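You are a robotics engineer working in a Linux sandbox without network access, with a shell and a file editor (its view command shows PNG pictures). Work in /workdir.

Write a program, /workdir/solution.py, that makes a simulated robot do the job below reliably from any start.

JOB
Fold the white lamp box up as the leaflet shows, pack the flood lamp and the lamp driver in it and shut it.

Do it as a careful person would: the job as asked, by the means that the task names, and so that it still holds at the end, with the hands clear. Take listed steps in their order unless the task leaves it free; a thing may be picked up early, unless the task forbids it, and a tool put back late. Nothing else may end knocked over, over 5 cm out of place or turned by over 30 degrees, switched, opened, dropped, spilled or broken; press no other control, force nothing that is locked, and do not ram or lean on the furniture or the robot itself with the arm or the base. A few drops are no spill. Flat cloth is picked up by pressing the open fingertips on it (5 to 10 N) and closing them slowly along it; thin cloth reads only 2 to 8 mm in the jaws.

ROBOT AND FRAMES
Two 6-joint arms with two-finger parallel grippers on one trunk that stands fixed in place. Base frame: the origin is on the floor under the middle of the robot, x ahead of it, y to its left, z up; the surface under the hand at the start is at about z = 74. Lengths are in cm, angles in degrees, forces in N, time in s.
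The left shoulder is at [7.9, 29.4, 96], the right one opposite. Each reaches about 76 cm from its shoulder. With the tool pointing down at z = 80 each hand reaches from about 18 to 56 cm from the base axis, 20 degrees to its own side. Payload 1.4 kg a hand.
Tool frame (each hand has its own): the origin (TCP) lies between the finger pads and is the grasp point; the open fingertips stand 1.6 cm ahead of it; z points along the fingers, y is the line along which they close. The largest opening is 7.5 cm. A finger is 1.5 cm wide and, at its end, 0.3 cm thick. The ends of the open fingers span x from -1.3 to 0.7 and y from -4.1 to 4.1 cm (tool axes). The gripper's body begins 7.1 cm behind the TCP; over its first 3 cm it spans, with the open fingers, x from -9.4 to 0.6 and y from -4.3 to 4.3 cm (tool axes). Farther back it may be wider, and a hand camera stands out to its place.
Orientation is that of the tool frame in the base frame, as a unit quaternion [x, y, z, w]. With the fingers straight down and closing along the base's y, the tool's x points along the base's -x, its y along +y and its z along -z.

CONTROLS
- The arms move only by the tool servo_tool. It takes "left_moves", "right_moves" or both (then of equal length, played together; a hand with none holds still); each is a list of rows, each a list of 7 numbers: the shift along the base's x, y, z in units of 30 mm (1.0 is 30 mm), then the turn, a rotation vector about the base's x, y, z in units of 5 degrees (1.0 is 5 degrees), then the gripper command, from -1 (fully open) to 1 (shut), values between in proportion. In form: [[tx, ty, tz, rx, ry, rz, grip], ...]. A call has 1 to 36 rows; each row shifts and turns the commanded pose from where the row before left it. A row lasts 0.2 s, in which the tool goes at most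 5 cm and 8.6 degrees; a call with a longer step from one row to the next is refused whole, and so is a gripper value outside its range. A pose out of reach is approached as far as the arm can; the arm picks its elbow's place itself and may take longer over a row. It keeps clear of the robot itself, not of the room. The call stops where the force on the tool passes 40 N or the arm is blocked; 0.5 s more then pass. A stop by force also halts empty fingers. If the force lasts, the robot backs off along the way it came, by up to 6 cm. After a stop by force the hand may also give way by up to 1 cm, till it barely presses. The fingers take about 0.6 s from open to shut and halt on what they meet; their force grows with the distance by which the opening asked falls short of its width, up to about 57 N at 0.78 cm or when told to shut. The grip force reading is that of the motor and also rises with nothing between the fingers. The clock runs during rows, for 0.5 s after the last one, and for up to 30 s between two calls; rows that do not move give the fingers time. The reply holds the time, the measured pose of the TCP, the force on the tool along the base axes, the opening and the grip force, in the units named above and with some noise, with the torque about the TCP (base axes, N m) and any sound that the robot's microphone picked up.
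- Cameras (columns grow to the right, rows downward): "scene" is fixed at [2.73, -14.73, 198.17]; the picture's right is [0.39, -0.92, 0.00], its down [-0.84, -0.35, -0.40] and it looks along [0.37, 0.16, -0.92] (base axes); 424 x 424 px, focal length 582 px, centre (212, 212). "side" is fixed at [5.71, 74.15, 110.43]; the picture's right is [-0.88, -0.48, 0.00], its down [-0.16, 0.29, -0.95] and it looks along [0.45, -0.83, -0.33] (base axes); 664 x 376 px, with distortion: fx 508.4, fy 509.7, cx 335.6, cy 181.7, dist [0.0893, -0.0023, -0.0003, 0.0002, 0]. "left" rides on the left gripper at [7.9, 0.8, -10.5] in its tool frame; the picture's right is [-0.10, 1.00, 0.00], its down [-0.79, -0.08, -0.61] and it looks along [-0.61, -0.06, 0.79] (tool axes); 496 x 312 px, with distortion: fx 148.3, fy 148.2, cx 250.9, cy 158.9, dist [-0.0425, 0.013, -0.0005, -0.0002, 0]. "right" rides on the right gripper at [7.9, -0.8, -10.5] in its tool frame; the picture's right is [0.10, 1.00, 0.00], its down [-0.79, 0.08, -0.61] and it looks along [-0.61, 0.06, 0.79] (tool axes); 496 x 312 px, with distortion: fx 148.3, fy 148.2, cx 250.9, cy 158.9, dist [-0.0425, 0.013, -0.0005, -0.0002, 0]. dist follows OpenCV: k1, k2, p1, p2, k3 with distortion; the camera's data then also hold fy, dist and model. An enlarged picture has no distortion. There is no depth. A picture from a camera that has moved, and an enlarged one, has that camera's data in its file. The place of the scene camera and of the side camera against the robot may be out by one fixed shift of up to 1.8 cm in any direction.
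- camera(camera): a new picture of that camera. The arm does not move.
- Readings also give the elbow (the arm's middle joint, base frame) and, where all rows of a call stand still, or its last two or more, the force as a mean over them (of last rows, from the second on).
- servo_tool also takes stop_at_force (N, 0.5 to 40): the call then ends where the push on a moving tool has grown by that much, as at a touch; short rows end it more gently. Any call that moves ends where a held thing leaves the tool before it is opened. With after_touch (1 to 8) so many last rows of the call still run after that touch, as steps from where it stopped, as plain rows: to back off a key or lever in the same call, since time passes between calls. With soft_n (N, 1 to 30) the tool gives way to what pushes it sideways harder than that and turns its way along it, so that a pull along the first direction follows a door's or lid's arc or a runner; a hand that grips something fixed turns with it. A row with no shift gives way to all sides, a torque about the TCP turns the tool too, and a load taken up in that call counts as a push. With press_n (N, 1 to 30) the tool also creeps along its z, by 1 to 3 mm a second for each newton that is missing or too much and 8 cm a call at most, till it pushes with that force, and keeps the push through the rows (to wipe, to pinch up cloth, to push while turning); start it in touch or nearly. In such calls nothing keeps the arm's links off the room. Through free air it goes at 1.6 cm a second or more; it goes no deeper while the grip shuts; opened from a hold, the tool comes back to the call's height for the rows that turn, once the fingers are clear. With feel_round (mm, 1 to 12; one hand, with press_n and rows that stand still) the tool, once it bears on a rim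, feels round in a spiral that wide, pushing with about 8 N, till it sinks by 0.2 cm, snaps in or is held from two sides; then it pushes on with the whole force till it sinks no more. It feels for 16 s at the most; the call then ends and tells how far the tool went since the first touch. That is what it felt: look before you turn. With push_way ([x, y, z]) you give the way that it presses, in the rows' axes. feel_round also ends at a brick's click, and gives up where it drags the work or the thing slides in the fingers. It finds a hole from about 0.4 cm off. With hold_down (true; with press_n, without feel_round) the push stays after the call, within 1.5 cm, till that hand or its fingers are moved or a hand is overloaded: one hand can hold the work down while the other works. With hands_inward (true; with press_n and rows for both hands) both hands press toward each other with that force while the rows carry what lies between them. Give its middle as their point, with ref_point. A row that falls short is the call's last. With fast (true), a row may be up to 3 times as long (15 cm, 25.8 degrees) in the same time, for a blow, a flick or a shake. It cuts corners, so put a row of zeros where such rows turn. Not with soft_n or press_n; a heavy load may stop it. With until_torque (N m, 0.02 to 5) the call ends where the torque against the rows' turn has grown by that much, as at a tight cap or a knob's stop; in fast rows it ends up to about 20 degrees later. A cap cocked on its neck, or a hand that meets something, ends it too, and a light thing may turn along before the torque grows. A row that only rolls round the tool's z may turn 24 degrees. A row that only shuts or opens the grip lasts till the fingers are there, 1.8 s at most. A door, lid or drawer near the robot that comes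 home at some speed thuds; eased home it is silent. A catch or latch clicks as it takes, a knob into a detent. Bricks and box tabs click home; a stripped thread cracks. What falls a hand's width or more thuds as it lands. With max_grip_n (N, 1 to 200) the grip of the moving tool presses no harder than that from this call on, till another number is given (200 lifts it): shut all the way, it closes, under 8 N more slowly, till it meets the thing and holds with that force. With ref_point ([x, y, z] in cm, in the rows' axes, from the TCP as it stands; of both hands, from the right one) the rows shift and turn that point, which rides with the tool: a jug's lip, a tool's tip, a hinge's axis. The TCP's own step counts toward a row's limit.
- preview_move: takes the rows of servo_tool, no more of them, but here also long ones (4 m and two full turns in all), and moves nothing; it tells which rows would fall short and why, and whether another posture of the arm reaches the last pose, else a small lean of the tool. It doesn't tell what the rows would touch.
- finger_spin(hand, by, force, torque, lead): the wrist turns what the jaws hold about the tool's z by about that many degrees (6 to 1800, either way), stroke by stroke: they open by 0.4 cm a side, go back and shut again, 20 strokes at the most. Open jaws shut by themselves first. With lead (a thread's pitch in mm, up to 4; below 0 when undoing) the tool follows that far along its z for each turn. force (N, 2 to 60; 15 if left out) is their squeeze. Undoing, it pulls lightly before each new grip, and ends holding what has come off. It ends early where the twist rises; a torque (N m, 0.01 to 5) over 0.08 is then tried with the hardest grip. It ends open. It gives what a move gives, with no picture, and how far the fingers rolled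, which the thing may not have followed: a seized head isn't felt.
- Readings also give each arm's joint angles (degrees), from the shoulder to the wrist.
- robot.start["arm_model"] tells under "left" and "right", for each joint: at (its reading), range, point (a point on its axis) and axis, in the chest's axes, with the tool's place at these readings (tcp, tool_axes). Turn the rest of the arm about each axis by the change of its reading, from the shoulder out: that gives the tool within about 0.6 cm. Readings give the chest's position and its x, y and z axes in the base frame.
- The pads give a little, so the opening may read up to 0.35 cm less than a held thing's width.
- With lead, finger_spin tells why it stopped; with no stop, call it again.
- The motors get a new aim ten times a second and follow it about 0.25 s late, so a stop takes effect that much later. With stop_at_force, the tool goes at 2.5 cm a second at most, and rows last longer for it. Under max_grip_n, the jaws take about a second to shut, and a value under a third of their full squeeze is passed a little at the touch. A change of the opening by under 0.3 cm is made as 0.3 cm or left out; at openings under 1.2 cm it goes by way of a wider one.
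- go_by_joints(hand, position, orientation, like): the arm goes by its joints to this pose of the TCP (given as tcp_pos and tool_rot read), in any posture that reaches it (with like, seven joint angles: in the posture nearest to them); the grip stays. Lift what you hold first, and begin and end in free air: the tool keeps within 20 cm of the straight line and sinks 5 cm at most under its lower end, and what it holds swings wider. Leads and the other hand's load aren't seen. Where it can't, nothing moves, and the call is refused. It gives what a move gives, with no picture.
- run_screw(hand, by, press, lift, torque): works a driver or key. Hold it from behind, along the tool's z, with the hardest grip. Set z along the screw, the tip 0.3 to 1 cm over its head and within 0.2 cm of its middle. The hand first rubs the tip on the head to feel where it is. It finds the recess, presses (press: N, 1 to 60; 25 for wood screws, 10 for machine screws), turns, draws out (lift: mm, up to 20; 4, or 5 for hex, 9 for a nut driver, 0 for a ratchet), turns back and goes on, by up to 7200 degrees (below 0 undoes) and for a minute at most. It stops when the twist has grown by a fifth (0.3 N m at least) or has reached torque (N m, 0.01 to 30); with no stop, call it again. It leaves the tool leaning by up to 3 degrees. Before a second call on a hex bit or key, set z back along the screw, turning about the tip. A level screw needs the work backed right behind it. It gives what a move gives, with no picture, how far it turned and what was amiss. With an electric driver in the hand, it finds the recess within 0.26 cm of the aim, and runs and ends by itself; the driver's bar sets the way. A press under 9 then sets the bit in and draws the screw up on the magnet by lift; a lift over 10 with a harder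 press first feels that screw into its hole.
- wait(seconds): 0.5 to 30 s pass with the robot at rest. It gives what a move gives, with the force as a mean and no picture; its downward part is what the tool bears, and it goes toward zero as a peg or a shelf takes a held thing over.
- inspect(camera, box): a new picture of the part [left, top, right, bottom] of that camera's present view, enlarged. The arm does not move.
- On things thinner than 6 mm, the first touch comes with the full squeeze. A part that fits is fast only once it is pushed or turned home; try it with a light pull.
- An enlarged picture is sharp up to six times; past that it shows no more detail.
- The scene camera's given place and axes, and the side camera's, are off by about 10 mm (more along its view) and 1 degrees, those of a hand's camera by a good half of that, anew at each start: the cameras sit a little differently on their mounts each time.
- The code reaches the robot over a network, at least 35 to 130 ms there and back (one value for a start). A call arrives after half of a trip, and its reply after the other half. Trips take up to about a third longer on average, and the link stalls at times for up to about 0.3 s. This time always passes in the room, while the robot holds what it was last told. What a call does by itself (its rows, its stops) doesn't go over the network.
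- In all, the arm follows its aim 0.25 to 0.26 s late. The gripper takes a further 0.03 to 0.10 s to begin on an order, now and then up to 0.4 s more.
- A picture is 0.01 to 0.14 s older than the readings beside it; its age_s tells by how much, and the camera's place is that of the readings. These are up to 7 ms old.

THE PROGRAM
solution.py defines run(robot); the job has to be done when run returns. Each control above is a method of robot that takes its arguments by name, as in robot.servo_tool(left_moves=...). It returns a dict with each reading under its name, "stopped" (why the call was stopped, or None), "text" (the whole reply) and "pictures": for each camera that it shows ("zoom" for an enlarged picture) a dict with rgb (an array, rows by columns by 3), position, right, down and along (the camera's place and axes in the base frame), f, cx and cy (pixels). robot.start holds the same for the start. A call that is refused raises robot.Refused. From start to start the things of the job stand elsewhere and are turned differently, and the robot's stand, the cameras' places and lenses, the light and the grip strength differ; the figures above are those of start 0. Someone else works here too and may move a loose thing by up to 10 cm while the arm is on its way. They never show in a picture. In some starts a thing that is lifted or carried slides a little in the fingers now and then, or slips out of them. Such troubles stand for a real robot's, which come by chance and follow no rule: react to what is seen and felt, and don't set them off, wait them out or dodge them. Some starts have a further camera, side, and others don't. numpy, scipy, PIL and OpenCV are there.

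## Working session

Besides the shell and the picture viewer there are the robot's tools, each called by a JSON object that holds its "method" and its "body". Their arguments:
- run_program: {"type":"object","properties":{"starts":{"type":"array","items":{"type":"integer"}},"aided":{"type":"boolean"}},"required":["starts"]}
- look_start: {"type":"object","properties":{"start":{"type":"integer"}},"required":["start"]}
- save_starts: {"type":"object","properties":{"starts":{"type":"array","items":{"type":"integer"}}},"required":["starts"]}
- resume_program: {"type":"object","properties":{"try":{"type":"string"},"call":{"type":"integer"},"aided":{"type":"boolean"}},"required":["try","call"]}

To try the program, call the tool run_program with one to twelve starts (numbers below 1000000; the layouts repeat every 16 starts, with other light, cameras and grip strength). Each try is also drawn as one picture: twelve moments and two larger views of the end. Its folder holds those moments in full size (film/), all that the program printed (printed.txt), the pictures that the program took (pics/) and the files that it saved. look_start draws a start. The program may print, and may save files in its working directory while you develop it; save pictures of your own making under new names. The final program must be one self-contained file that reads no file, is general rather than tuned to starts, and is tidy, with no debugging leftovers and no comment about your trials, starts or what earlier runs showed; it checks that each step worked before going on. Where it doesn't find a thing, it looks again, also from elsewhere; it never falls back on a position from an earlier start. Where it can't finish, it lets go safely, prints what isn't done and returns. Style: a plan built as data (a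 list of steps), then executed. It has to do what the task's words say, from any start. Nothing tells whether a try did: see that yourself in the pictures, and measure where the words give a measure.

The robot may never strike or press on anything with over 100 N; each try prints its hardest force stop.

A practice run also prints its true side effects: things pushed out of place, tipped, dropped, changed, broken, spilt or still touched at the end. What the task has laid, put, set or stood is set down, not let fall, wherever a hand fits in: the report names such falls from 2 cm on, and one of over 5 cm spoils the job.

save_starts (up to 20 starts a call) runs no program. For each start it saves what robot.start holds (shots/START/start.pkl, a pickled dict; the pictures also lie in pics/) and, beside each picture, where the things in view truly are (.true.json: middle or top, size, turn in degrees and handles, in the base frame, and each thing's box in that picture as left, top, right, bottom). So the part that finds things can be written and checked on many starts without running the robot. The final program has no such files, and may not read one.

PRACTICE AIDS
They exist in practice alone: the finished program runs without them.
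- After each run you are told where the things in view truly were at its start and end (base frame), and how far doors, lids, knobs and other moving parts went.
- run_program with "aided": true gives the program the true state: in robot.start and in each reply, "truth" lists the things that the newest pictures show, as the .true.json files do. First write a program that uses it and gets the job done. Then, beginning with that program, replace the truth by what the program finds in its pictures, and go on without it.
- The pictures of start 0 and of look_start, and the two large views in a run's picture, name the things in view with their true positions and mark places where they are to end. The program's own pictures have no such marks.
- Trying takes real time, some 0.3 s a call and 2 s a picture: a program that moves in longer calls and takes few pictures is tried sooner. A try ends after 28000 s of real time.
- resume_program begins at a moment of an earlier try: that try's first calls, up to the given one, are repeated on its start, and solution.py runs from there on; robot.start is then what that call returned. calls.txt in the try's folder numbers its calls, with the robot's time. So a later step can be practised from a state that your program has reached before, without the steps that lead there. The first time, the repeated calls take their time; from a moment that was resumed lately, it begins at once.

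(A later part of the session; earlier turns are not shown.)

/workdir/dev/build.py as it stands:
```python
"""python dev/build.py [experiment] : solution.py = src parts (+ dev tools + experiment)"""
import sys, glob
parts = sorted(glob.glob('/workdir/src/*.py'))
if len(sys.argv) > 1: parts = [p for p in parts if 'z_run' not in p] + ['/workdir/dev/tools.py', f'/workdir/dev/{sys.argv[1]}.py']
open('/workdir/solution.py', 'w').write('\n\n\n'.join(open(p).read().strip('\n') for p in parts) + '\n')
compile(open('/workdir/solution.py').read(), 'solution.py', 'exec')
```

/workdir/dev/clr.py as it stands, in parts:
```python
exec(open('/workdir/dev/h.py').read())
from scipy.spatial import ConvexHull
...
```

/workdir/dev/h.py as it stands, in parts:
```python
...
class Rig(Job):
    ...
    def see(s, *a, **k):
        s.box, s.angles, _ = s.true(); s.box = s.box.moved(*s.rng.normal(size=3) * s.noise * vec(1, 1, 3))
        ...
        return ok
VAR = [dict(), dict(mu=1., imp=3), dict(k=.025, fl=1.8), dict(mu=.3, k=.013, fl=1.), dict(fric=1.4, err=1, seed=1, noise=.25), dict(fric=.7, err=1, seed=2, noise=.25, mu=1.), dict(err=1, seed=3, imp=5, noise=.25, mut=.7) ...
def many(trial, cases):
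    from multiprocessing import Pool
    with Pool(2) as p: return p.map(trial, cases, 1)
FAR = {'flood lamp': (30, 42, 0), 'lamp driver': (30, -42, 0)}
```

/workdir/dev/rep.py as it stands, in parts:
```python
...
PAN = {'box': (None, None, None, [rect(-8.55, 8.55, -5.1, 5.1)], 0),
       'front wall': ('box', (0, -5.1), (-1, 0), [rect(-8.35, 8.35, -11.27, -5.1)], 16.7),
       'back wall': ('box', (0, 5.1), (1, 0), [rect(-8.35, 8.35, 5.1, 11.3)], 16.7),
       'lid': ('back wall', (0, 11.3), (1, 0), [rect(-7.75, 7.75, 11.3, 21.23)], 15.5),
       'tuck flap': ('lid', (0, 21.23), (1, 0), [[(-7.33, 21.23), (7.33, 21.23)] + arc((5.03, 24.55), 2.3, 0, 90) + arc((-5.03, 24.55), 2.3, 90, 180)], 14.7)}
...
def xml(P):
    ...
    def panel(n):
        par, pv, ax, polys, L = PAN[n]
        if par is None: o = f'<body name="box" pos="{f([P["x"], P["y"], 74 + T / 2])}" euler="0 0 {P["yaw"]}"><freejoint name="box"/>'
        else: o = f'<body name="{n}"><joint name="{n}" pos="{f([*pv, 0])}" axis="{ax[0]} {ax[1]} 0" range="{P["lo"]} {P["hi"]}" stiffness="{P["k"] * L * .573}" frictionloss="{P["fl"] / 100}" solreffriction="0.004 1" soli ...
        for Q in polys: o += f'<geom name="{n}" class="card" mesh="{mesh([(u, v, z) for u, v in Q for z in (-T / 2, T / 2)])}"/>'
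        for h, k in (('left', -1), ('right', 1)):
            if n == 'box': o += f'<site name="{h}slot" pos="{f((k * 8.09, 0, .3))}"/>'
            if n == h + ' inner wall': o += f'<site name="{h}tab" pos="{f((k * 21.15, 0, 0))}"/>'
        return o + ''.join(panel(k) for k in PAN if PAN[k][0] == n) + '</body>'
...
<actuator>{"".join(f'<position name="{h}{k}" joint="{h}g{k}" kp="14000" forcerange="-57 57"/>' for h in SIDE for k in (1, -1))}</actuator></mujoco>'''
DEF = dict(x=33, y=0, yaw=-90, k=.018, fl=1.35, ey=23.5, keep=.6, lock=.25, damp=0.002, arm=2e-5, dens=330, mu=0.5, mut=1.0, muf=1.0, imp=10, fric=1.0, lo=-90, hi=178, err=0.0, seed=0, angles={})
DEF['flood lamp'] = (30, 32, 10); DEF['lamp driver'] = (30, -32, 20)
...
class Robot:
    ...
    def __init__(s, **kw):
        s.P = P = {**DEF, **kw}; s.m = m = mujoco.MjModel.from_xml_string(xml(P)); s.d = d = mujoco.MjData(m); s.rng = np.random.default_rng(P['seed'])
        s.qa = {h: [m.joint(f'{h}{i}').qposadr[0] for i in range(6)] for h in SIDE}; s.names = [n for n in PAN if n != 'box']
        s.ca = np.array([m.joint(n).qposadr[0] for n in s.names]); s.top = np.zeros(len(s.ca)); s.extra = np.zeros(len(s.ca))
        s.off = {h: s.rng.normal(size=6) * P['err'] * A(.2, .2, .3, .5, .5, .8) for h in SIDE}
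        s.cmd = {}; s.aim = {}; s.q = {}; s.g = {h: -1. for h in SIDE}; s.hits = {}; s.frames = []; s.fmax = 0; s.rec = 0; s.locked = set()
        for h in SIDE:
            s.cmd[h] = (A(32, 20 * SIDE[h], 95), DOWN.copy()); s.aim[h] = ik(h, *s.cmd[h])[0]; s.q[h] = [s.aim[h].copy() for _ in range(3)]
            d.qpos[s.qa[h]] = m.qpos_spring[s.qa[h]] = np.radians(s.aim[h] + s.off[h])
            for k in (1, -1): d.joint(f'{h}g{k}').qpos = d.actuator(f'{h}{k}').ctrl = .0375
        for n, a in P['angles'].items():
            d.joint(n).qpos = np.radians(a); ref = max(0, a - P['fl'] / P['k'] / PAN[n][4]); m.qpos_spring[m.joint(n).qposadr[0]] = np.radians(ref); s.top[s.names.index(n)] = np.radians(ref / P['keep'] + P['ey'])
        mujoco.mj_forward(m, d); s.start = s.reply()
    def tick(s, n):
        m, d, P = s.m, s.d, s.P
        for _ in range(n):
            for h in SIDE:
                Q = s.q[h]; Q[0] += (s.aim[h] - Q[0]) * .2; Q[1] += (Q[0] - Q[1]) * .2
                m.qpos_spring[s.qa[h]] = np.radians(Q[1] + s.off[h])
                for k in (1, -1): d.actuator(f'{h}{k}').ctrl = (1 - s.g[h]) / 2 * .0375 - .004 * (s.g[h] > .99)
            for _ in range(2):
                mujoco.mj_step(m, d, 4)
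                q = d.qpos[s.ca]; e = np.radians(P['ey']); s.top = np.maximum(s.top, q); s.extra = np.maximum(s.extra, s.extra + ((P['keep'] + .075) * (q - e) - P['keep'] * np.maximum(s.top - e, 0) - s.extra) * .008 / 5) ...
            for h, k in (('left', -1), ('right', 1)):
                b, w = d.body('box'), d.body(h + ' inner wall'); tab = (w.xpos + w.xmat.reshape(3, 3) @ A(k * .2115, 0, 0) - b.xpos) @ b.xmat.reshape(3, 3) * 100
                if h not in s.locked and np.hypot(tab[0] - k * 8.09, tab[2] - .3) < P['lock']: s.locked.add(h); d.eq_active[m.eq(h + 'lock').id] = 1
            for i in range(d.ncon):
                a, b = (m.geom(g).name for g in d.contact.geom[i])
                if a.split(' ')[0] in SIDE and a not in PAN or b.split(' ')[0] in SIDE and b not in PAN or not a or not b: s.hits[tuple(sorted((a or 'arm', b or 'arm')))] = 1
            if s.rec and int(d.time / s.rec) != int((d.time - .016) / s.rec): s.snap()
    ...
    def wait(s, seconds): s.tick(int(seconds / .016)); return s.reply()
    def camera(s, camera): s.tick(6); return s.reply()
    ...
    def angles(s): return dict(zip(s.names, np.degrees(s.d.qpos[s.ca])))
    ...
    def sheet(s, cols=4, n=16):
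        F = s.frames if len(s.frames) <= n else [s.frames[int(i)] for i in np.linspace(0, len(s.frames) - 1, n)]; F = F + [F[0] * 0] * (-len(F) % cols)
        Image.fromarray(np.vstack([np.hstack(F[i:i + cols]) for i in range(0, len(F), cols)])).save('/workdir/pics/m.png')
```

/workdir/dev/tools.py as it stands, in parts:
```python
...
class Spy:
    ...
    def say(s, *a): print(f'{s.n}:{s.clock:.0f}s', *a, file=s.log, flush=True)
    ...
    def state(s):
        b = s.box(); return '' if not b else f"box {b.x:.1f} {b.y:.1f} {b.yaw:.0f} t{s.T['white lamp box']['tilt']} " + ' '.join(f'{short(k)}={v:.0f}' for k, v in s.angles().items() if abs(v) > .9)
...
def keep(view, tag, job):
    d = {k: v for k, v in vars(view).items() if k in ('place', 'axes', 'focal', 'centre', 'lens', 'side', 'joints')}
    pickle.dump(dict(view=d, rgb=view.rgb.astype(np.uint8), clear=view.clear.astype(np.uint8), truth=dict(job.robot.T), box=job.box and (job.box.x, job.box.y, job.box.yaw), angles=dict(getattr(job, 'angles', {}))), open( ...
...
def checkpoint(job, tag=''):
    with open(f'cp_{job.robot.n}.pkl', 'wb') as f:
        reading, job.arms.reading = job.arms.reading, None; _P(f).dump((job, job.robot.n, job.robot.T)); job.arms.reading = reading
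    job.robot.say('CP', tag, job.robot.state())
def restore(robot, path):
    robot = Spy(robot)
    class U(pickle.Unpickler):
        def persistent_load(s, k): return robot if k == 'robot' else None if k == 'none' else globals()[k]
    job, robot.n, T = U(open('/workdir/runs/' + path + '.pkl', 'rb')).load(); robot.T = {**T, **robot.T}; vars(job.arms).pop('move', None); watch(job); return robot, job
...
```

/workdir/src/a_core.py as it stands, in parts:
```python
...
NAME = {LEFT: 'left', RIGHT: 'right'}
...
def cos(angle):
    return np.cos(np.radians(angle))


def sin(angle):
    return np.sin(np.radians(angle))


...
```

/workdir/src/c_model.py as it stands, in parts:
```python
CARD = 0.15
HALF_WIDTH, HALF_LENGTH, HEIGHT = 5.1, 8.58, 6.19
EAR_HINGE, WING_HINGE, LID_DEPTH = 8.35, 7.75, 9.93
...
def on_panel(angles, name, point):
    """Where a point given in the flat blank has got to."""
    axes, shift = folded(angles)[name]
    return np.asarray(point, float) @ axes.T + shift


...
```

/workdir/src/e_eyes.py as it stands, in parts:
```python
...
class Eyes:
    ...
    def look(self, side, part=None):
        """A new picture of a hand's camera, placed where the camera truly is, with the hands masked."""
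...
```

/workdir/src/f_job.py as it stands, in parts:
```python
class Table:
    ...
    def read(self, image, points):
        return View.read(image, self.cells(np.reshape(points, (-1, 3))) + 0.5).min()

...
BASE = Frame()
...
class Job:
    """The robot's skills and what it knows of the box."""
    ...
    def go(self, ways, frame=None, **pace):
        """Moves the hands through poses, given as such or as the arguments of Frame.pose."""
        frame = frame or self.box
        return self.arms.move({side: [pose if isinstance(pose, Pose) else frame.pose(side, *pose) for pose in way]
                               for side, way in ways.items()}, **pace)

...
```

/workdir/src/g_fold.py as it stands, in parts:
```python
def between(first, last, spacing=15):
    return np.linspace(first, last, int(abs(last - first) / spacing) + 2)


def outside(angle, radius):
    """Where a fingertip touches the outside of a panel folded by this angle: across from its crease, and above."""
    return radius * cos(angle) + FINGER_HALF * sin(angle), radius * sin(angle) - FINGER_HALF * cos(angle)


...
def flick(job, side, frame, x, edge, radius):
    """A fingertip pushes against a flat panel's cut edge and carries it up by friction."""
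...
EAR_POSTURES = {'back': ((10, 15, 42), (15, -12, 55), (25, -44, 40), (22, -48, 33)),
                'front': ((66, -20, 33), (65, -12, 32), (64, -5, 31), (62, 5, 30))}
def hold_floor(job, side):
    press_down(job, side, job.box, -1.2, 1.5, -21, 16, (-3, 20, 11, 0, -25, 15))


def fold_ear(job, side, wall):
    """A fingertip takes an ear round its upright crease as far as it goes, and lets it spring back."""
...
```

View /workdir/runs/023_start0/film.png

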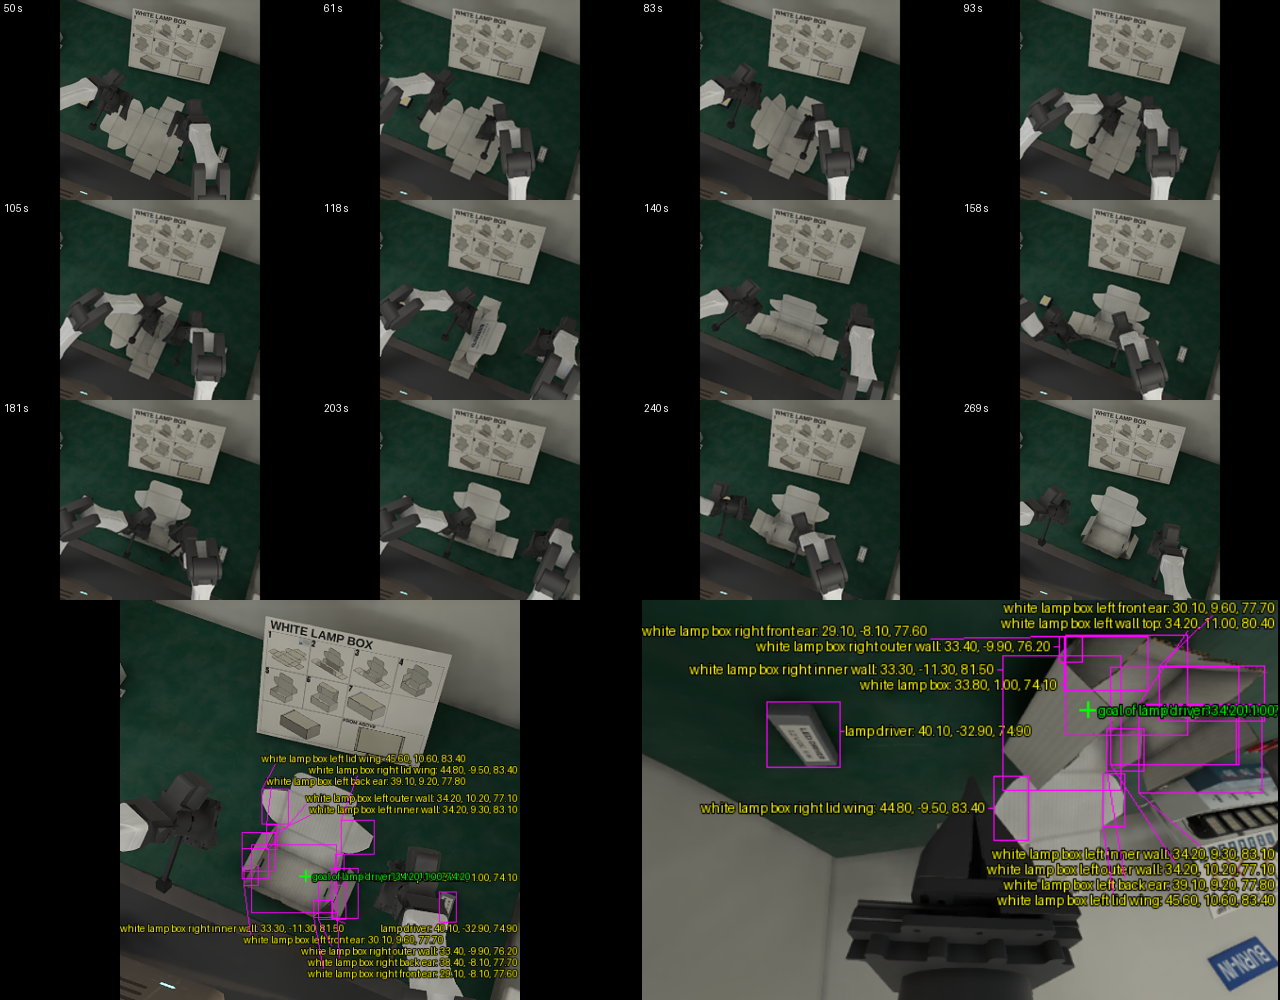

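```bash
cd /workdir
cat > dev/e19.py <<'EOF'
Job.see = true_see
def run(robot):
    robot, g = restore(robot, '021_start0/cp_84'); g.see(); say = robot.say
    hold_floor(g,-1); g.see()
    for _ in range(3):
        flick(g, 1, g.box, -2.5, 21.15, 5.9); g.see()
        if g.angles['left inner'] > 15: break
    def at(a, F=1, r=3.8):
        y, z = outside(a, r); s = np.interp(a, (0, 90, 120, 180), (150, 60, 30, 0))
        return (0, 15.1 + y, z + .3 * (a > 100), 0, -20, np.interp(a, (40, 90, 130, 170), (50, 35, 30, 20)), 0, (0, -F * sin(s), -F * cos(s)))
    checkpoint(g, 'flicked')
    g.go({1: [(0, 23, 3, 0, -20, 50), at(12)]})
    for a in (45, 70, 90, 110, 130, 150, 165): g.go({1: [at(a - 10), at(a)]}, step=1)
    for F in (3, 8, 15): g.go({1: [at(178, F)]}, step=.5)
    robot.wait(seconds=6); say('HELD', robot.state())
    g.go({1: [at(a, 0) for a in between(170, 60)] + [(0, 22, 6, 0, -20, 40)]}, step=1.5); g.see(); checkpoint(g, 'creased')
    for side in NAME: keep(g.eyes.look(side), NAME[side], g)
    robot.camera(camera='side')['pictures']['side']
EOF
python dev/build.py e19
```

```text
(no output)
```

{"method": "resume_program", "body": {"try": "021_start0", "call": 84, "aided": true}}

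```text
start 0: the program ran to its end; ended at 176 s after 22 calls; force stops 0; side effects: sales box is still touched; picture: runs/024_start0/film.png
truly, at the start (base frame, cm): white lamp box middle [44.1, 5.0, 74.1], turned -27.0 degrees; flood lamp middle [42.2, 34.8, 75.2], turned 115.0 degrees; white lamp box inside top [44.3, 5.4, 74.2], turned -27.0 degrees; lamp driver middle [49.5, -24.1, 74.9], turned 42.0 degrees; white lamp box left back ear middle [38.3, 16.9, 74.1], turned to 0.0 degrees (shut 90.0, open 0.0); white lamp box left lid wing middle [42.5, 24.2, 74.1], turned to 0.0 degrees (shut 90.0, open 0.0); white lamp box left inner wall middle [27.8, 13.2, 74.1], turned to -0.0 degrees (shut 90.0, open 0.0); white lamp box left wall top middle [30.7, 11.8, 74.1], turned to -0.0 degrees (shut 90.0, open 0.0); white lamp box left outer wall middle [33.7, 10.3, 74.1], turned to -0.0 degrees (shut 90.0, open 0.0); white lamp box front wall middle [40.4, -2.3, 74.1], turned to 0.0 degrees (shut 90.0, open 0.0); white lamp box left front ear middle [31.1, 2.6, 74.1], turned to -0.0 degrees (shut 90.0, open 0.0); white lamp box back wall middle [47.8, 12.4, 74.1], turned to -0.0 degrees (shut 90.0, open 0.0); white lamp box lid middle [51.4, 19.6, 74.1], turned to -0.0 degrees (shut 90.0, open 0.0); white lamp box right front ear middle [50.0, -6.9, 74.1], turned to -0.0 degrees (shut 90.0, open 0.0); white lamp box tuck flap middle [54.9, 26.5, 74.1], turned to -0.0 degrees (shut 90.0, open 0.0); white lamp box right outer wall middle [54.6, -0.2, 74.1], turned to -0.0 degrees (shut 90.0, open 0.0)
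truly, at the end (base frame, cm): white lamp box middle [36.4, -0.6, 74.1], turned -88.0 degrees; flood lamp middle [39.1, 35.0, 75.2], turned 179.0 degrees; white lamp box inside top [36.8, -0.5, 74.2], turned -88.0 degrees; lamp driver middle [40.1, -32.9, 74.9], turned 0.0 degrees; white lamp box front wall middle [31.4, -0.8, 77.2], turned to 90.7 degrees (shut 90.0, open 0.0); white lamp box back wall middle [42.2, -0.3, 77.1], turned to 77.0 degrees (shut 90.0, open 0.0); white lamp box left inner wall middle [35.8, 13.9, 77.1], turned to 93.1 degrees (shut 90.0, open 0.0); white lamp box right front ear middle [31.3, -11.3, 77.0], turned to -12.8 degrees (shut 90.0, open 0.0); white lamp box right outer wall middle [36.9, -12.2, 74.1], turned to 0.0 degrees (shut 90.0, open 0.0); white lamp box left wall top middle [35.8, 14.5, 74.2], turned to 11.3 degrees (shut 90.0, open 0.0); white lamp box right back ear middle [42.6, -10.9, 76.9], turned to -0.9 degrees (shut 90.0, open 0.0); white lamp box lid middle [44.0, -0.2, 85.0], turned to 0.4 degrees (shut 90.0, open 0.0); white lamp box right wall top middle [37.0, -15.6, 74.1], turned to 0.0 degrees (shut 90.0, open 0.0); white lamp box left front ear middle [30.4, 9.7, 77.0], turned to -12.8 degrees (shut 90.0, open 0.0); white lamp box left outer wall middle [35.9, 11.1, 74.1], turned to 0.0 degrees (shut 90.0, open 0.0); white lamp box left back ear middle [41.8, 10.3, 76.9], turned to -0.9 degrees (shut 90.0, open 0.0)
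truly, parts that move: white lamp box left back ear turns from 90 (shut) to 0 (open) degrees: 0 at the start, -1 to 0 on the way, -0.9 at the end; white lamp box left lid wing turns from 90 (shut) to 0 (open) degrees: 0 at the start, 0 to 0.1 on the way, 0.1 at the end; white lamp box left inner wall turns from 90 (shut) to 0 (open) degrees: -0 at the start, -0 to 155.9 on the way, 93.1 at the end; white lamp box left wall top turns from 90 (shut) to 0 (open) degrees: -0 at the start, -0.4 to 24.2 on the way, 11.3 at the end; white lamp box left outer wall turns from 90 (shut) to 0 (open) degrees: -0 at the start, -0.2 to 2.1 on the way, 0 at the end; white lamp box front wall turns from 90 (shut) to 0 (open) degrees: 0 at the start, 0 to 90.7 on the way, 90.7 at the end; white lamp box left front ear turns from 90 (shut) to 0 (open) degrees: -0 at the start, -12.8 to -0 on the way, -12.8 at the end; white lamp box back wall turns from 90 (shut) to 0 (open) degrees: -0 at the start, -0 to 77.1 on the way, 77 at the end
```

```bash
cd /workdir && grep -v SEE runs/024_start0/log.txt | sed 's/front=.*tuck=3//; s/rfe=.*//' | cut -c1-230
```

```text
85:143s   r[-1.5 -1.9  0.9]e[-0.3 -0.4 -0.1]F[1 1 0] l[-2.9 19.9 11. ]e[ 0.1 -0.1  0. ]F[ 0 -1  0] box 36.4 -0.5 2 t0  lfe=-13 lbe=-1 
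86:145s   r[-1.5 -1.9 -0.1]e[-0.3 -0.4 -0.2]F[ 0  1 16] box 36.4 -0.5 2 t0  lfe=-13 lbe=-1 
87:147s   l[-2.8 22.7  1. ]e[-0.3  0.2 -0. ]F[1 0 0] box 36.4 -0.5 2 t0  lfe=-13 lbe=-1 
88:150s   l[-2.3 21.1 -0.3]e[ 0.2 -0.3 -0.3]F[-2 11  4] box 36.4 -0.5 2 t0  lfe=-13 lbe=-1 
89:152s   l[-2.2 17.6  5.3]e[ 0.3 -0.8  0.4]F[0 3 3] box 36.4 -0.5 2 t0  lfe=-13 lbe=-1 lt=10 li=59 
90:154s   l[-2.5 23.6  4.9]e[-0.   0.2 -0.1]F[1 0 1] box 36.4 -0.5 2 t0  lfe=-13 lbe=-1 li=26 
90:154s CP flicked box 36.4 -0.5 2 t0  lfe=-13 lbe=-1 li=26 
91:156s   l[-0.8 18.7  0.4]e[-0.8 -0.2 -0.1]F[0 0 0] box 36.4 -0.5 2 t0  lfe=-13 lbe=-1 lo=1 lt=2 li=29 
92:157s   l[-0.3 17.8  2.4]e[-0.3 -0.2 -0. ]F[ 1  1 -1] box 36.4 -0.5 2 t0  lfe=-13 lo=2 lt=6 li=41 
93:158s   l[-0.3 16.6  3.4]e[-0.3 -0.1 -0.1]F[ 0  0 -1] box 36.4 -0.5 2 t0  lfe=-13 lo=2 lt=11 li=56 
94:159s   l[-0.4 15.5  3.5]e[-0.5  0.1 -0.3]F[ 0  1 -1] box 36.4 -0.5 2 t0  lfe=-13 lo=2 lt=14 li=72 
95:160s   l[-0.4 14.3  3.6]e[-0.4  0.2 -0.4]F[ 0  2 -1] box 36.4 -0.5 2 t0  lfe=-13 lo=2 lt=12 li=93 
96:161s   l[-0.3 13.1  3.1]e[-0.3  0.2 -0.3]F[-2  1  0] box 36.4 -0.6 2 t0  lfe=-13 lo=2 lt=11 li=115 
97:162s   l[-0.3 12.3  2.2]e[-0.3  0.3 -0.3]F[-2  1  0] box 36.4 -0.6 2 t0  lfe=-13 lt=11 li=135 
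98:163s   l[-0.4 11.9  1.3]e[-0.4  0.3 -0.2]F[-1  1  1] box 36.4 -0.6 2 t0  lfe=-13 lt=10 li=151 
99:164s   l[-0.4 11.7  0.4]e[-0.4  0.4 -0.3]F[0 0 3] box 36.4 -0.6 2 t0  lfe=-13 lt=22 li=156 
100:165s   l[-0.5 11.8  0.2]e[-0.5  0.5 -0.5]F[1 0 8] box 36.4 -0.6 2 t0  lfe=-13 lt=24 li=156 
101:166s   l[-0.7 11.9  0. ]e[-0.7  0.6 -0.7]F[ 0  0 17] box 36.4 -0.6 2 t0  lfe=-13 lt=24 li=156 
102:173s HELD box 36.4 -0.6 2 t0  lfe=-13 lt=24 li=156 
103:176s   l[ 0.  22.   5.8]e[ 0.   0.  -0.2]F[ 0  0 -1] box 36.4 -0.6 2 t0  lfe=-13 lt=11 li=93 
103:176s CP creased box 36.4 -0.6 2 t0  lfe=-13 lt=11 li=93 
```

```bash
cd /workdir
python - <<'EOF'
s=open('dev/rep.py').read()
s=s.replace('''stiffness="{P["k"] * L * .573}" frictionloss="{P["fl"] / 100}"''','''stiffness="{P["k"] * L * .573 * (P["kb"] if "top" in n else 1)}" frictionloss="{P["k"] * L * P["band"] / 100}"''')
s=s.replace("k=.018, fl=1.35, ey=23.5, keep=.6,","k=.018, band=9, kb=4.5, rev=200, ey=28, keep=.58,").replace("mu=0.5, mut","mu=0.8, mut")
s=s.replace("ref = max(0, a - P['fl'] / P['k'] / PAN[n][4]);","ref = max(0, a - P['band'] / (P['kb'] if 'top' in n else 1));").replace("np.radians(ref / P['keep'] + P['ey'])","np.radians(ref / P['keep'] + (10 if 'top' in n else P['ey']))")
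s=s.replace("e = np.radians(P['ey']); s.top","e = s.ey; s.top").replace("np.clip(m.qpos_spring[s.ca], q - e, q + e)","np.clip(m.qpos_spring[s.ca], q - e, q + np.radians(P['rev']))")
s=s.replace("s.extra = np.zeros(len(s.ca))","s.extra = np.zeros(len(s.ca)); s.ey = np.radians([10 if 'top' in n else P['ey'] for n in s.names])")
open('dev/rep.py','w').write(s)
s=open('dev/h.py').read()
s=s.replace("VAR = [dict(), dict(mu=1., imp=3), dict(k=.025, fl=1.8), dict(mu=.3, k=.013, fl=1.)","VAR = [dict(), dict(mu=1., rev=28), dict(k=.025), dict(mu=.4, k=.013)")
open('dev/h.py','w').write(s)
EOF
cat > /tmp/r3.py <<'EOF'
exec(open('/workdir/dev/h.py').read())
A={'front':91,'back':79,'lid':1,'left front ear':-9,'right front ear':-9}
def trial(P,v=0):
    g=Rig(v,yaw=0,x=37,y=0,snap=v,angles=A,**{**P,**FAR}); g.r.VIEW=dict(az=170,el=30,at=(0,0,6),half=20); g.go({1:[(32,22,12)],-1:[(32,22,12)]},BASE)
    hold_floor(g,-1); g.see(); fold_ear(g,1,'back'); fold_ear(g,1,'front')
    return g if v else (g.state(),round(g.r.d.time),g.limits[:1])
if len(sys.argv)>1:
    for r in many(trial,VAR): print(*r)
else: trial({},2).r.sheet(4,12)
EOF
python /tmp/r3.py; python /tmp/r3.py all
```

```text
0|1s l[-5.1 22.  12.1]F[0 0 0] r[ -5.1 -22.   12.1]F[0 0 0] 37.0 0.0 0 t0 front=91 back=77 lfe=-9 rfe=-9   []
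1|4s r[-1.3 -1.6  1. ]F[0 0 0] l[-3.1 20.  10.9]F[0 0 0] 37.0 0.0 0 t0 front=91 back=77 lfe=-9 rfe=-9   []
2|6s r[-1.3 -1.6  0.4]F[ 0  0 17] 37.0 -0.0 0 t0 front=91 back=75 lfe=-9 rfe=-9   ['box-Rf-1']
3|9s l[ 7.1 11.4  2. ]F[0 0 0] 37.0 0.0 0 t0 front=91 back=71 lfe=-9 rfe=-9   ['box-Rf-1']
4|13s l[4.  5.8 3.2]F[-2  1  0] 37.0 -0.0 0 t0 front=91 back=58 lfe=-9 lbe=137 rfe=-9   ['box-Rf-1', 'lbe-Lf-1', 'lbe-Lf1']
5|16s l[ 3.1 15.   6. ]F[0 0 0] 37.0 -0.0 0 t0 front=91 back=62 lfe=-9 lbe=75 rfe=-9   ['box-Rf-1', 'lbe-Lf-1']
6|18s l[-7.1 11.2  2.6]F[0 0 0] 37.0 -0.0 0 t0 front=91 back=64 lfe=-9 lbe=75 rfe=-9   ['box-Rf-1']
7|22s l[-3.6  7.   2.3]F[2 4 2] 37.0 -0.1 0 t0 front=84 back=65 lfe=141 lbe=75 rfe=-9   ['Lf-1-lfe', 'Lf1-lfe', 'box-Rf-1']
8|24s l[-2.2 15.   5.9]F[0 0 0] 37.0 -0.1 0 t0 front=83 back=66 lfe=77 lbe=75 rfe=-9   ['Lf-1-lfe', 'Lf1-lfe', 'box-Rf-1']
37.0 -0.1 0 t0 front=83 back=66 lfe=77 lbe=75 rfe=-9  24 []
37.0 -0.1 0 t0 front=84 back=66 lfe=72 lbe=75 rfe=-9  24 []
37.0 -0.1 0 t0 front=85 back=66 lfe=68 lbe=76 rfe=-9  24 []
37.0 -0.0 0 t0 front=81 back=65 lfe=82 lbe=75 rfe=-9  24 []
37.0 -0.1 0 t0 front=83 back=65 lfe=72 lbe=76 rfe=-9  24 []
37.1 -0.1 0 t0 front=87 back=66 lfe=75 lbe=74 rfe=-9  24 []
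37.0 -0.2 0 t0 front=82 back=66 lfe=73 lbe=77 rfe=-9  24 []
37.0 -0.1 0 t0 front=79 back=66 lfe=80 lbe=76 rfe=-9  24 []
```

```bash
cd /workdir && cat > dev/e20.py <<'EOF'
Job.see = true_see
def run(robot):
    robot, job = restore(robot, '023_start0/cp_115'); job.see(); say = robot.say; side = -1; wall = 'front'; sign = -1
    def pose(angle, force=0.0, radius=3.1, off=0.0, h=2.4):
        angles = {**job.angles, f'left {wall} ear': angle}
        tip = on_panel(angles, f'left {wall} ear', (sign * (HALF_WIDTH + h), EAR_HINGE + radius, -0.35 - off))
        posture = [np.interp(angle, (0, 45, 90, 150), values) for values in zip(*EAR_POSTURES[wall])]
        return (*tip, *posture, 0, (-sign * force * cos(angle), -force * sin(angle), 0))
    entry = pose(0, 0, 7, 1.5)
    job.go({side: [(entry[0], max(entry[1], 16), 9, *entry[3:]), entry, pose(0, 0, 3.1, 1.2)]})
    for a in (15, 30, 45, 60, 75): job.go({side: [pose(a, 1.3)]}, step=1.2)
    keep(job.eyes.look(side), 'a', job); robot.camera(camera='side')['pictures']['side']
    job.go({side: [pose(45), pose(0, 0, 3.1, 1.2)]})
    job.go({1: [(-1.2, 1.5, CARD, 0, -36, 16, 0, (0, 0, -15))]}, swing=3); job.see()
    for a in (15, 30, 45, 60, 75, 90, 110, 130, 150): job.go({side: [pose(a, 1.3)]}, step=1.2)
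    job.go({side: [pose(angle) for angle in between(140, 70, 20)] + [(*pose(70)[:1], 15, 6, *pose(70)[3:])]}, step=2)
EOF
python dev/build.py e20
```

```text
(no output)
```

{"method": "resume_program", "body": {"try": "023_start0", "call": 31, "aided": true}}

```text
start 0: the program ran to its end; ended at 61 s after 20 calls; force stops 0; side effects: none; picture: runs/025_start0/film.png
truly, at the start (base frame, cm): white lamp box middle [44.1, 5.0, 74.1], turned -27.0 degrees; flood lamp middle [42.2, 34.8, 75.2], turned 115.0 degrees; white lamp box inside top [44.3, 5.4, 74.2], turned -27.0 degrees; lamp driver middle [49.5, -24.1, 74.9], turned 42.0 degrees; white lamp box left back ear middle [38.3, 16.9, 74.1], turned to 0.0 degrees (shut 90.0, open 0.0); white lamp box left lid wing middle [42.5, 24.2, 74.1], turned to 0.0 degrees (shut 90.0, open 0.0); white lamp box left inner wall middle [27.8, 13.2, 74.1], turned to -0.0 degrees (shut 90.0, open 0.0); white lamp box left wall top middle [30.7, 11.8, 74.1], turned to -0.0 degrees (shut 90.0, open 0.0); white lamp box left outer wall middle [33.7, 10.3, 74.1], turned to -0.0 degrees (shut 90.0, open 0.0); white lamp box front wall middle [40.4, -2.3, 74.1], turned to 0.0 degrees (shut 90.0, open 0.0); white lamp box left front ear middle [31.1, 2.6, 74.1], turned to -0.0 degrees (shut 90.0, open 0.0); white lamp box back wall middle [47.8, 12.4, 74.1], turned to -0.0 degrees (shut 90.0, open 0.0); white lamp box lid middle [51.4, 19.6, 74.1], turned to -0.0 degrees (shut 90.0, open 0.0); white lamp box right front ear middle [50.0, -6.9, 74.1], turned to -0.0 degrees (shut 90.0, open 0.0); white lamp box tuck flap middle [54.9, 26.5, 74.1], turned to -0.0 degrees (shut 90.0, open 0.0);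 white lamp box right outer wall middle [54.6, -0.2, 74.1], turned to -0.0 degrees (shut 90.0, open 0.0)
truly, at the end (base frame, cm): white lamp box middle [44.0, 5.0, 74.1], turned -27.0 degrees; flood lamp middle [39.1, 35.0, 75.2], turned 179.0 degrees; white lamp box inside top [44.2, 5.3, 74.2], turned -27.0 degrees; lamp driver middle [40.1, -32.9, 74.9], turned 0.0 degrees; white lamp box tuck flap middle [54.9, 26.4, 74.1], turned to 0.0 degrees (shut 90.0, open 0.0); white lamp box front wall middle [40.3, -2.3, 74.1], turned to -0.0 degrees (shut 90.0, open 0.0); white lamp box right front ear middle [49.8, -7.0, 74.1], turned to -0.0 degrees (shut 90.0, open 0.0); white lamp box lid middle [51.4, 19.5, 74.1], turned to -0.0 degrees (shut 90.0, open 0.0); white lamp box right outer wall middle [54.5, -0.3, 74.1], turned to 0.1 degrees (shut 90.0, open 0.0); white lamp box left front ear middle [31.0, 2.6, 74.1], turned to 0.2 degrees (shut 90.0, open 0.0); white lamp box right lid wing middle [60.4, 15.0, 74.1], turned to 0.0 degrees (shut 90.0, open 0.0); white lamp box right wall top middle [57.4, -1.8, 74.1], turned to 0.0 degrees (shut 90.0, open 0.0); white lamp box left lid wing middle [42.4, 24.1, 74.1], turned to -0.0 degrees (shut 90.0, open 0.0); white lamp box right inner wall middle [60.3, -3.3, 74.1], turned to 0.0 degrees (shut 90.0, open 0.0); white lamp box left outer wall middle [33.6, 10.3, 74.1], turned to 0.1 degrees (shut 90.0, open 0.0); white lamp box back wall middle [47.7, 12.3, 74.1], turned to 0.0 degrees (shut 90.0, open 0.0)
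truly, parts that move: white lamp box left back ear turns from 90 (shut) to 0 (open) degrees: 0 at the start, 0 to 0 on the way, 0 at the end; white lamp box left lid wing turns from 90 (shut) to 0 (open) degrees: 0 at the start, 0 to 0 on the way, -0 at the end; white lamp box left inner wall turns from 90 (shut) to 0 (open) degrees: -0 at the start, -0 to -0 on the way, -0 at the end; white lamp box left wall top turns from 90 (shut) to 0 (open) degrees: -0 at the start, -0 to -0 on the way, -0 at the end; white lamp box left outer wall turns from 90 (shut) to 0 (open) degrees: -0 at the start, -0 to 0.1 on the way, 0.1 at the end; white lamp box front wall turns from 90 (shut) to 0 (open) degrees: 0 at the start, -0.1 to 0 on the way, -0 at the end; white lamp box left front ear turns from 90 (shut) to 0 (open) degrees: -0 at the start, -0 to 0.2 on the way, 0.2 at the end; white lamp box back wall turns from 90 (shut) to 0 (open) degrees: -0 at the start, -0 to -0 on the way, 0 at the end
```

```bash
cd /workdir && head -3 runs/023_start0/calls.txt; sed -n '83,87p' runs/023_start0/calls.txt; wc -l runs/023_start0/calls.txt; grep -v SEE runs/025_start0/log.txt | sed 's/box.* t0//; s/tuck=3//' | cut -c1-230
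```

```text
1 1.0 s servo_tool
2 1.1 s camera
3 1.1 s camera
83 140.0 s camera
84 140.1 s camera
85 140.2 s camera
86 140.3 s camera
87 142.9 s servo_tool
161 runs/023_start0/calls.txt
116:40s   TEXT right hand out of reach, approached as far as the arm can: row 6 (row 6: the arm can't take that pose from this posture; short by 1.1 cm and 3.0 degrees)
116:40s   r[-2.3 -6.2  2.2]e[0. 0. 0.]F[-2 -1  0]  lbe=74
117:42s   TEXT right hand out of reach, approached as far as the arm can: row 6 (row 6: joint 4 at its end (1 is at the shoulder); short by 0.6 cm and 3.0 degrees)
117:42s   r[-9.7 -7.2  0.3]e[0. 0. 0.]F[-1  0  1]  lbe=74
118:44s   r[-11.3  -5.6   0.4]e[-6.7 -0.8 -0.9]F[3 0 1]  lbe=74
119:44s   r[-11.8  -5.2   1.2]e[-7.  -1.3 -0.7]F[ 2 -1  0]  lbe=74
120:45s   TEXT right hand out of reach, approached as far as the arm can: row 1 (row 1: joint 4 at its end (1 is at the shoulder); short by 0.8 cm and 3.0 degrees)
120:45s   r[-11.9  -5.    1.3]e[0. 0. 0.]F[2 1 0]  lbe=74
121:47s   r[-12.2  -4.3   3.8]e[-6.8 -1.8  0.8]F[3 0 0]  lbe=74
124:48s   r[-10.8  -7.8   0.2]e[-4.8 -1.3  1.8]F[-3 -1  1]  lbe=74
125:53s   TEXT left hand out of reach, approached as far as the arm can: row 19 (row 19: the arm can't take that pose from this posture; short by 0.4 cm and 2.0 degrees)
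125:53s   l[31.5 -1.9  1. ]e[0. 0. 0.]F[-2  0  0]  lbe=74
126:54s   r[-10.6  -7.1   1.2]e[-5.3 -0.8  0.8]F[ 0  0 -1]  lbe=74
127:55s   r[-10.9  -6.7   2. ]e[-5.6 -1.   0.7]F[1 0 0]  lbe=74
128:55s   r[-11.5  -5.6   2.3]e[-6.5 -1.2  0.4]F[ 0  0 -1]  lbe=74
129:56s   r[-11.6  -5.2   3.2]e[-6.4 -1.3  0.6]F[ 2  0 -1]  lbe=74
130:57s   r[-12.1  -4.1   3.7]e[-6.9 -1.7  0.7]F[ 3  0 -1]  lbe=74
131:58s   TEXT right hand out of reach, approached as far as the arm can: row 1 (row 1: joint 4 at its end (1 is at the shoulder); short by 0.6 cm and 3.0 degrees)
131:58s   r[-12.1  -4.2   3.7]e[0. 0. 0.]F[ 4  1 -1]  lbe=74
132:59s   TEXT right hand out of reach, approached as far as the arm can: row 1 (row 1: joint 4 at its end (1 is at the shoulder); short by 0.3 cm and 2.0 degrees)
132:59s   r[-12.4  -4.    3.6]e[0. 0. 0.]F[-2  0 -1]  lbe=74
133:60s   TEXT right hand out of reach, approached as far as the arm can: row 1 (row 1: joint 4 at its end (1 is at the shoulder); short by 0.4 cm and 3.0 degrees)
133:60s   r[-12.2  -4.    3.8]e[0. 0. 0.]F[3 1 0]  lbe=74
134:60s   TEXT right hand out of reach, approached as far as the arm can: row 1 (row 1: joint 4 at its end (1 is at the shoulder); short by 0.5 cm and 3.0 degrees)
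134:60s   r[-12.4  -3.8   3.5]e[0. 0. 0.]F[-2  0 -1]  lbe=74
135:61s   TEXT right hand out of reach, approached as far as the arm can: row 1 (row 1: joint 4 at its end (1 is at the shoulder); short by 0.6 cm and 4.0 degrees)
135:61s   r[-12.5  -3.6   3.4]e[0. 0. 0.]F[1 0 0]  lbe=74
```

{"method": "resume_program", "body": {"try": "023_start0", "call": 115, "aided": true}}

```text
start 0: the program ran to its end; ended at 212 s after 20 calls; force stops 0; side effects: sales box is still touched; picture: runs/026_start0/film.png
truly, at the start (base frame, cm): white lamp box middle [44.1, 5.0, 74.1], turned -27.0 degrees; flood lamp middle [42.2, 34.8, 75.2], turned 115.0 degrees; white lamp box inside top [44.3, 5.4, 74.2], turned -27.0 degrees; lamp driver middle [49.5, -24.1, 74.9], turned 42.0 degrees; white lamp box left back ear middle [38.3, 16.9, 74.1], turned to 0.0 degrees (shut 90.0, open 0.0); white lamp box left lid wing middle [42.5, 24.2, 74.1], turned to 0.0 degrees (shut 90.0, open 0.0); white lamp box left inner wall middle [27.8, 13.2, 74.1], turned to -0.0 degrees (shut 90.0, open 0.0); white lamp box left wall top middle [30.7, 11.8, 74.1], turned to -0.0 degrees (shut 90.0, open 0.0); white lamp box left outer wall middle [33.7, 10.3, 74.1], turned to -0.0 degrees (shut 90.0, open 0.0); white lamp box front wall middle [40.4, -2.3, 74.1], turned to 0.0 degrees (shut 90.0, open 0.0); white lamp box left front ear middle [31.1, 2.6, 74.1], turned to -0.0 degrees (shut 90.0, open 0.0); white lamp box back wall middle [47.8, 12.4, 74.1], turned to -0.0 degrees (shut 90.0, open 0.0); white lamp box lid middle [51.4, 19.6, 74.1], turned to -0.0 degrees (shut 90.0, open 0.0); white lamp box right front ear middle [50.0, -6.9, 74.1], turned to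 -0.0 degrees (shut 90.0, open 0.0); white lamp box tuck flap middle [54.9, 26.5, 74.1], turned to -0.0 degrees (shut 90.0, open 0.0); white lamp box right outer wall middle [54.6, -0.2, 74.1], turned to -0.0 degrees (shut 90.0, open 0.0)
truly, at the end (base frame, cm): white lamp box middle [36.5, -0.5, 74.1], turned -87.0 degrees; flood lamp middle [39.1, 35.0, 75.2], turned 179.0 degrees; white lamp box inside top [36.9, -0.5, 74.2], turned -87.0 degrees; lamp driver middle [40.1, -32.9, 74.9], turned 0.0 degrees; white lamp box front wall middle [30.7, -0.8, 77.1], turned to 76.2 degrees (shut 90.0, open 0.0); white lamp box right wall top middle [37.2, -15.5, 74.1], turned to 1.0 degrees (shut 90.0, open 0.0); white lamp box right front ear middle [33.2, -9.7, 77.4], turned to 71.4 degrees (shut 90.0, open 0.0); white lamp box right inner wall middle [37.4, -18.8, 74.2], turned to 0.0 degrees (shut 90.0, open 0.0); white lamp box right outer wall middle [37.1, -12.2, 74.1], turned to 0.0 degrees (shut 90.0, open 0.0); white lamp box back wall middle [43.3, -0.2, 76.7], turned to 56.5 degrees (shut 90.0, open 0.0); white lamp box left front ear middle [30.7, 9.8, 77.1], turned to 12.6 degrees (shut 90.0, open 0.0); white lamp box left back ear middle [41.1, 8.7, 77.7], turned to 73.6 degrees (shut 90.0, open 0.0); white lamp box left outer wall middle [36.0, 11.2, 74.1], turned to 0.2 degrees (shut 90.0, open 0.0); white lamp box right back ear middle [41.9, -9.2, 77.7], turned to 74.8 degrees (shut 90.0, open 0.0); white lamp box left wall top middle [35.9, 14.5, 74.1], turned to 1.0 degrees (shut 90.0, open 0.0); white lamp box right lid wing middle [48.2, -10.0, 83.5], turned to 1.0 degrees (shut 90.0, open 0.0)
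truly, parts that move: white lamp box left back ear turns from 90 (shut) to 0 (open) degrees: 0 at the start, -1 to 141.2 on the way, 73.6 at the end; white lamp box left lid wing turns from 90 (shut) to 0 (open) degrees: 0 at the start, 0 to 0.1 on the way, 0.1 at the end; white lamp box left inner wall turns from 90 (shut) to 0 (open) degrees: -0 at the start, -0 to -0 on the way, -0 at the end; white lamp box left wall top turns from 90 (shut) to 0 (open) degrees: -0 at the start, -0.1 to 1 on the way, 1 at the end; white lamp box left outer wall turns from 90 (shut) to 0 (open) degrees: -0 at the start, -0.1 to 0.6 on the way, 0.2 at the end; white lamp box front wall turns from 90 (shut) to 0 (open) degrees: 0 at the start, 0 to 95.5 on the way, 76.2 at the end; white lamp box left front ear turns from 90 (shut) to 0 (open) degrees: -0 at the start, -12.8 to 30.9 on the way, 12.6 at the end; white lamp box back wall turns from 90 (shut) to 0 (open) degrees: -0 at the start, -0 to 77.1 on the way, 56.5 at the end
```

```bash
cd /workdir && grep -v SEE runs/026_start0/log.txt | sed 's/box.* t0//; s/tuck=3.*lt=1//' | cut -c1-200
```

```text
116:195s   r[ -6.9 -11.4   2.5]e[-0.3 -0.  -0. ]F[-1  0  1]  front=91 back=56  rfe=12 rbe=75 rw=1 rt=1
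117:196s   r[ -3.7 -11.4   2.8]e[1.  0.1 0.3]F[-1  1  1]  front=94 back=56  rfe=31 rbe=75 rw=1 rt=1
118:197s   r[ -3.7 -11.1   2.6]e[0.2 0.1 0.2]F[-2  0  0]  front=94 back=56  rfe=33 rbe=75 rw=1 rt=1
119:198s   r[ -3.8 -10.9   2.4]e[-0.6 -0.1 -0. ]F[-4 -3  2]  front=94 back=56  rfe=33 rbe=75 rw=1 rt=1
120:198s   r[ -4.  -10.5   2.2]e[-1.4 -0.3 -0.2]F[-3 -4  1]  front=94 back=56  rfe=34 rbe=75 rw=1 rt=1
121:199s   r[ -4.4 -10.    2. ]e[-2.2 -0.5 -0.5]F[-4 -4  0]  front=94 back=56  rfe=34 rbe=75 rw=1 rt=1
124:200s   r[ -7.8 -11.5   1.9]e[-1.1 -0.1 -0.6]F[ 0  0 -1]  front=91 back=56  rfe=16 rbe=75 rw=1 rt=1
125:202s   TEXT left hand out of reach, approached as far as the arm can: row 3 (row 3: the arm would meet the robot's body; short by 0.4 cm and 2.0 degrees)
125:202s   l[-1.6  1.7 -0. ]e[0. 0. 0.]F[ 0  1 16]  front=91 back=56  rfe=16 rbe=75 rw=1 rt=1
126:203s   r[ -3.8 -11.4   2.8]e[0.9 0.1 0.3]F[-2 -1  1]  front=91 back=56  rfe=32 rbe=75 rw=1 rt=1
127:203s   r[ -3.1 -11.1   2.8]e[0.8 0.1 0.3]F[0 0 1]  front=91 back=56  rfe=43 rbe=75 rw=1 rt=1
128:204s   r[ -2.6 -10.7   2.8]e[0.6 0.1 0.3]F[ 0 -1  0]  front=91 back=56  rfe=55 rbe=75 rw=1 rt=1
129:205s   r[ -2.2 -10.1   2.8]e[0.4 0.2 0.4]F[-2  0  1]  front=91 back=56  rfe=67 rbe=75 rw=1 rt=1
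130:206s   r[-2.1 -9.3  2.8]e[0.1 0.3 0.4]F[-2 -1  1]  front=91 back=56  rfe=82 rbe=75 rw=1 rt=1
131:207s   r[-1.7 -8.5  2.8]e[0.3 0.3 0.4]F[-2  0  0]  front=90 back=56  rfe=94 rbe=75 rw=1 rt=1
132:207s   r[-1.9 -7.4  2.8]e[0.1 0.3 0.3]F[ 0 -1  0]  front=85 back=56  rfe=110 rbe=75 rw=1 rt=1
133:208s   r[-2.6 -6.5  2.7]e[-0.2  0.2  0.3]F[-1 -1  1]  front=80 back=56  rfe=126 rbe=75 rw=1 rt=1
134:209s   r[-3.4 -5.8  2.7]e[-0.3  0.1  0.3]F[-1 -1  1]  front=77 back=56  rfe=141 rbe=75 rw=1 rt=1
135:212s   r[ -2.2 -15.    5.9]e[ 0.1  0.  -0.1]F[ 0  0 -1]  front=76 back=56  rfe=71 rbe=75 rw=1 rt=1
```

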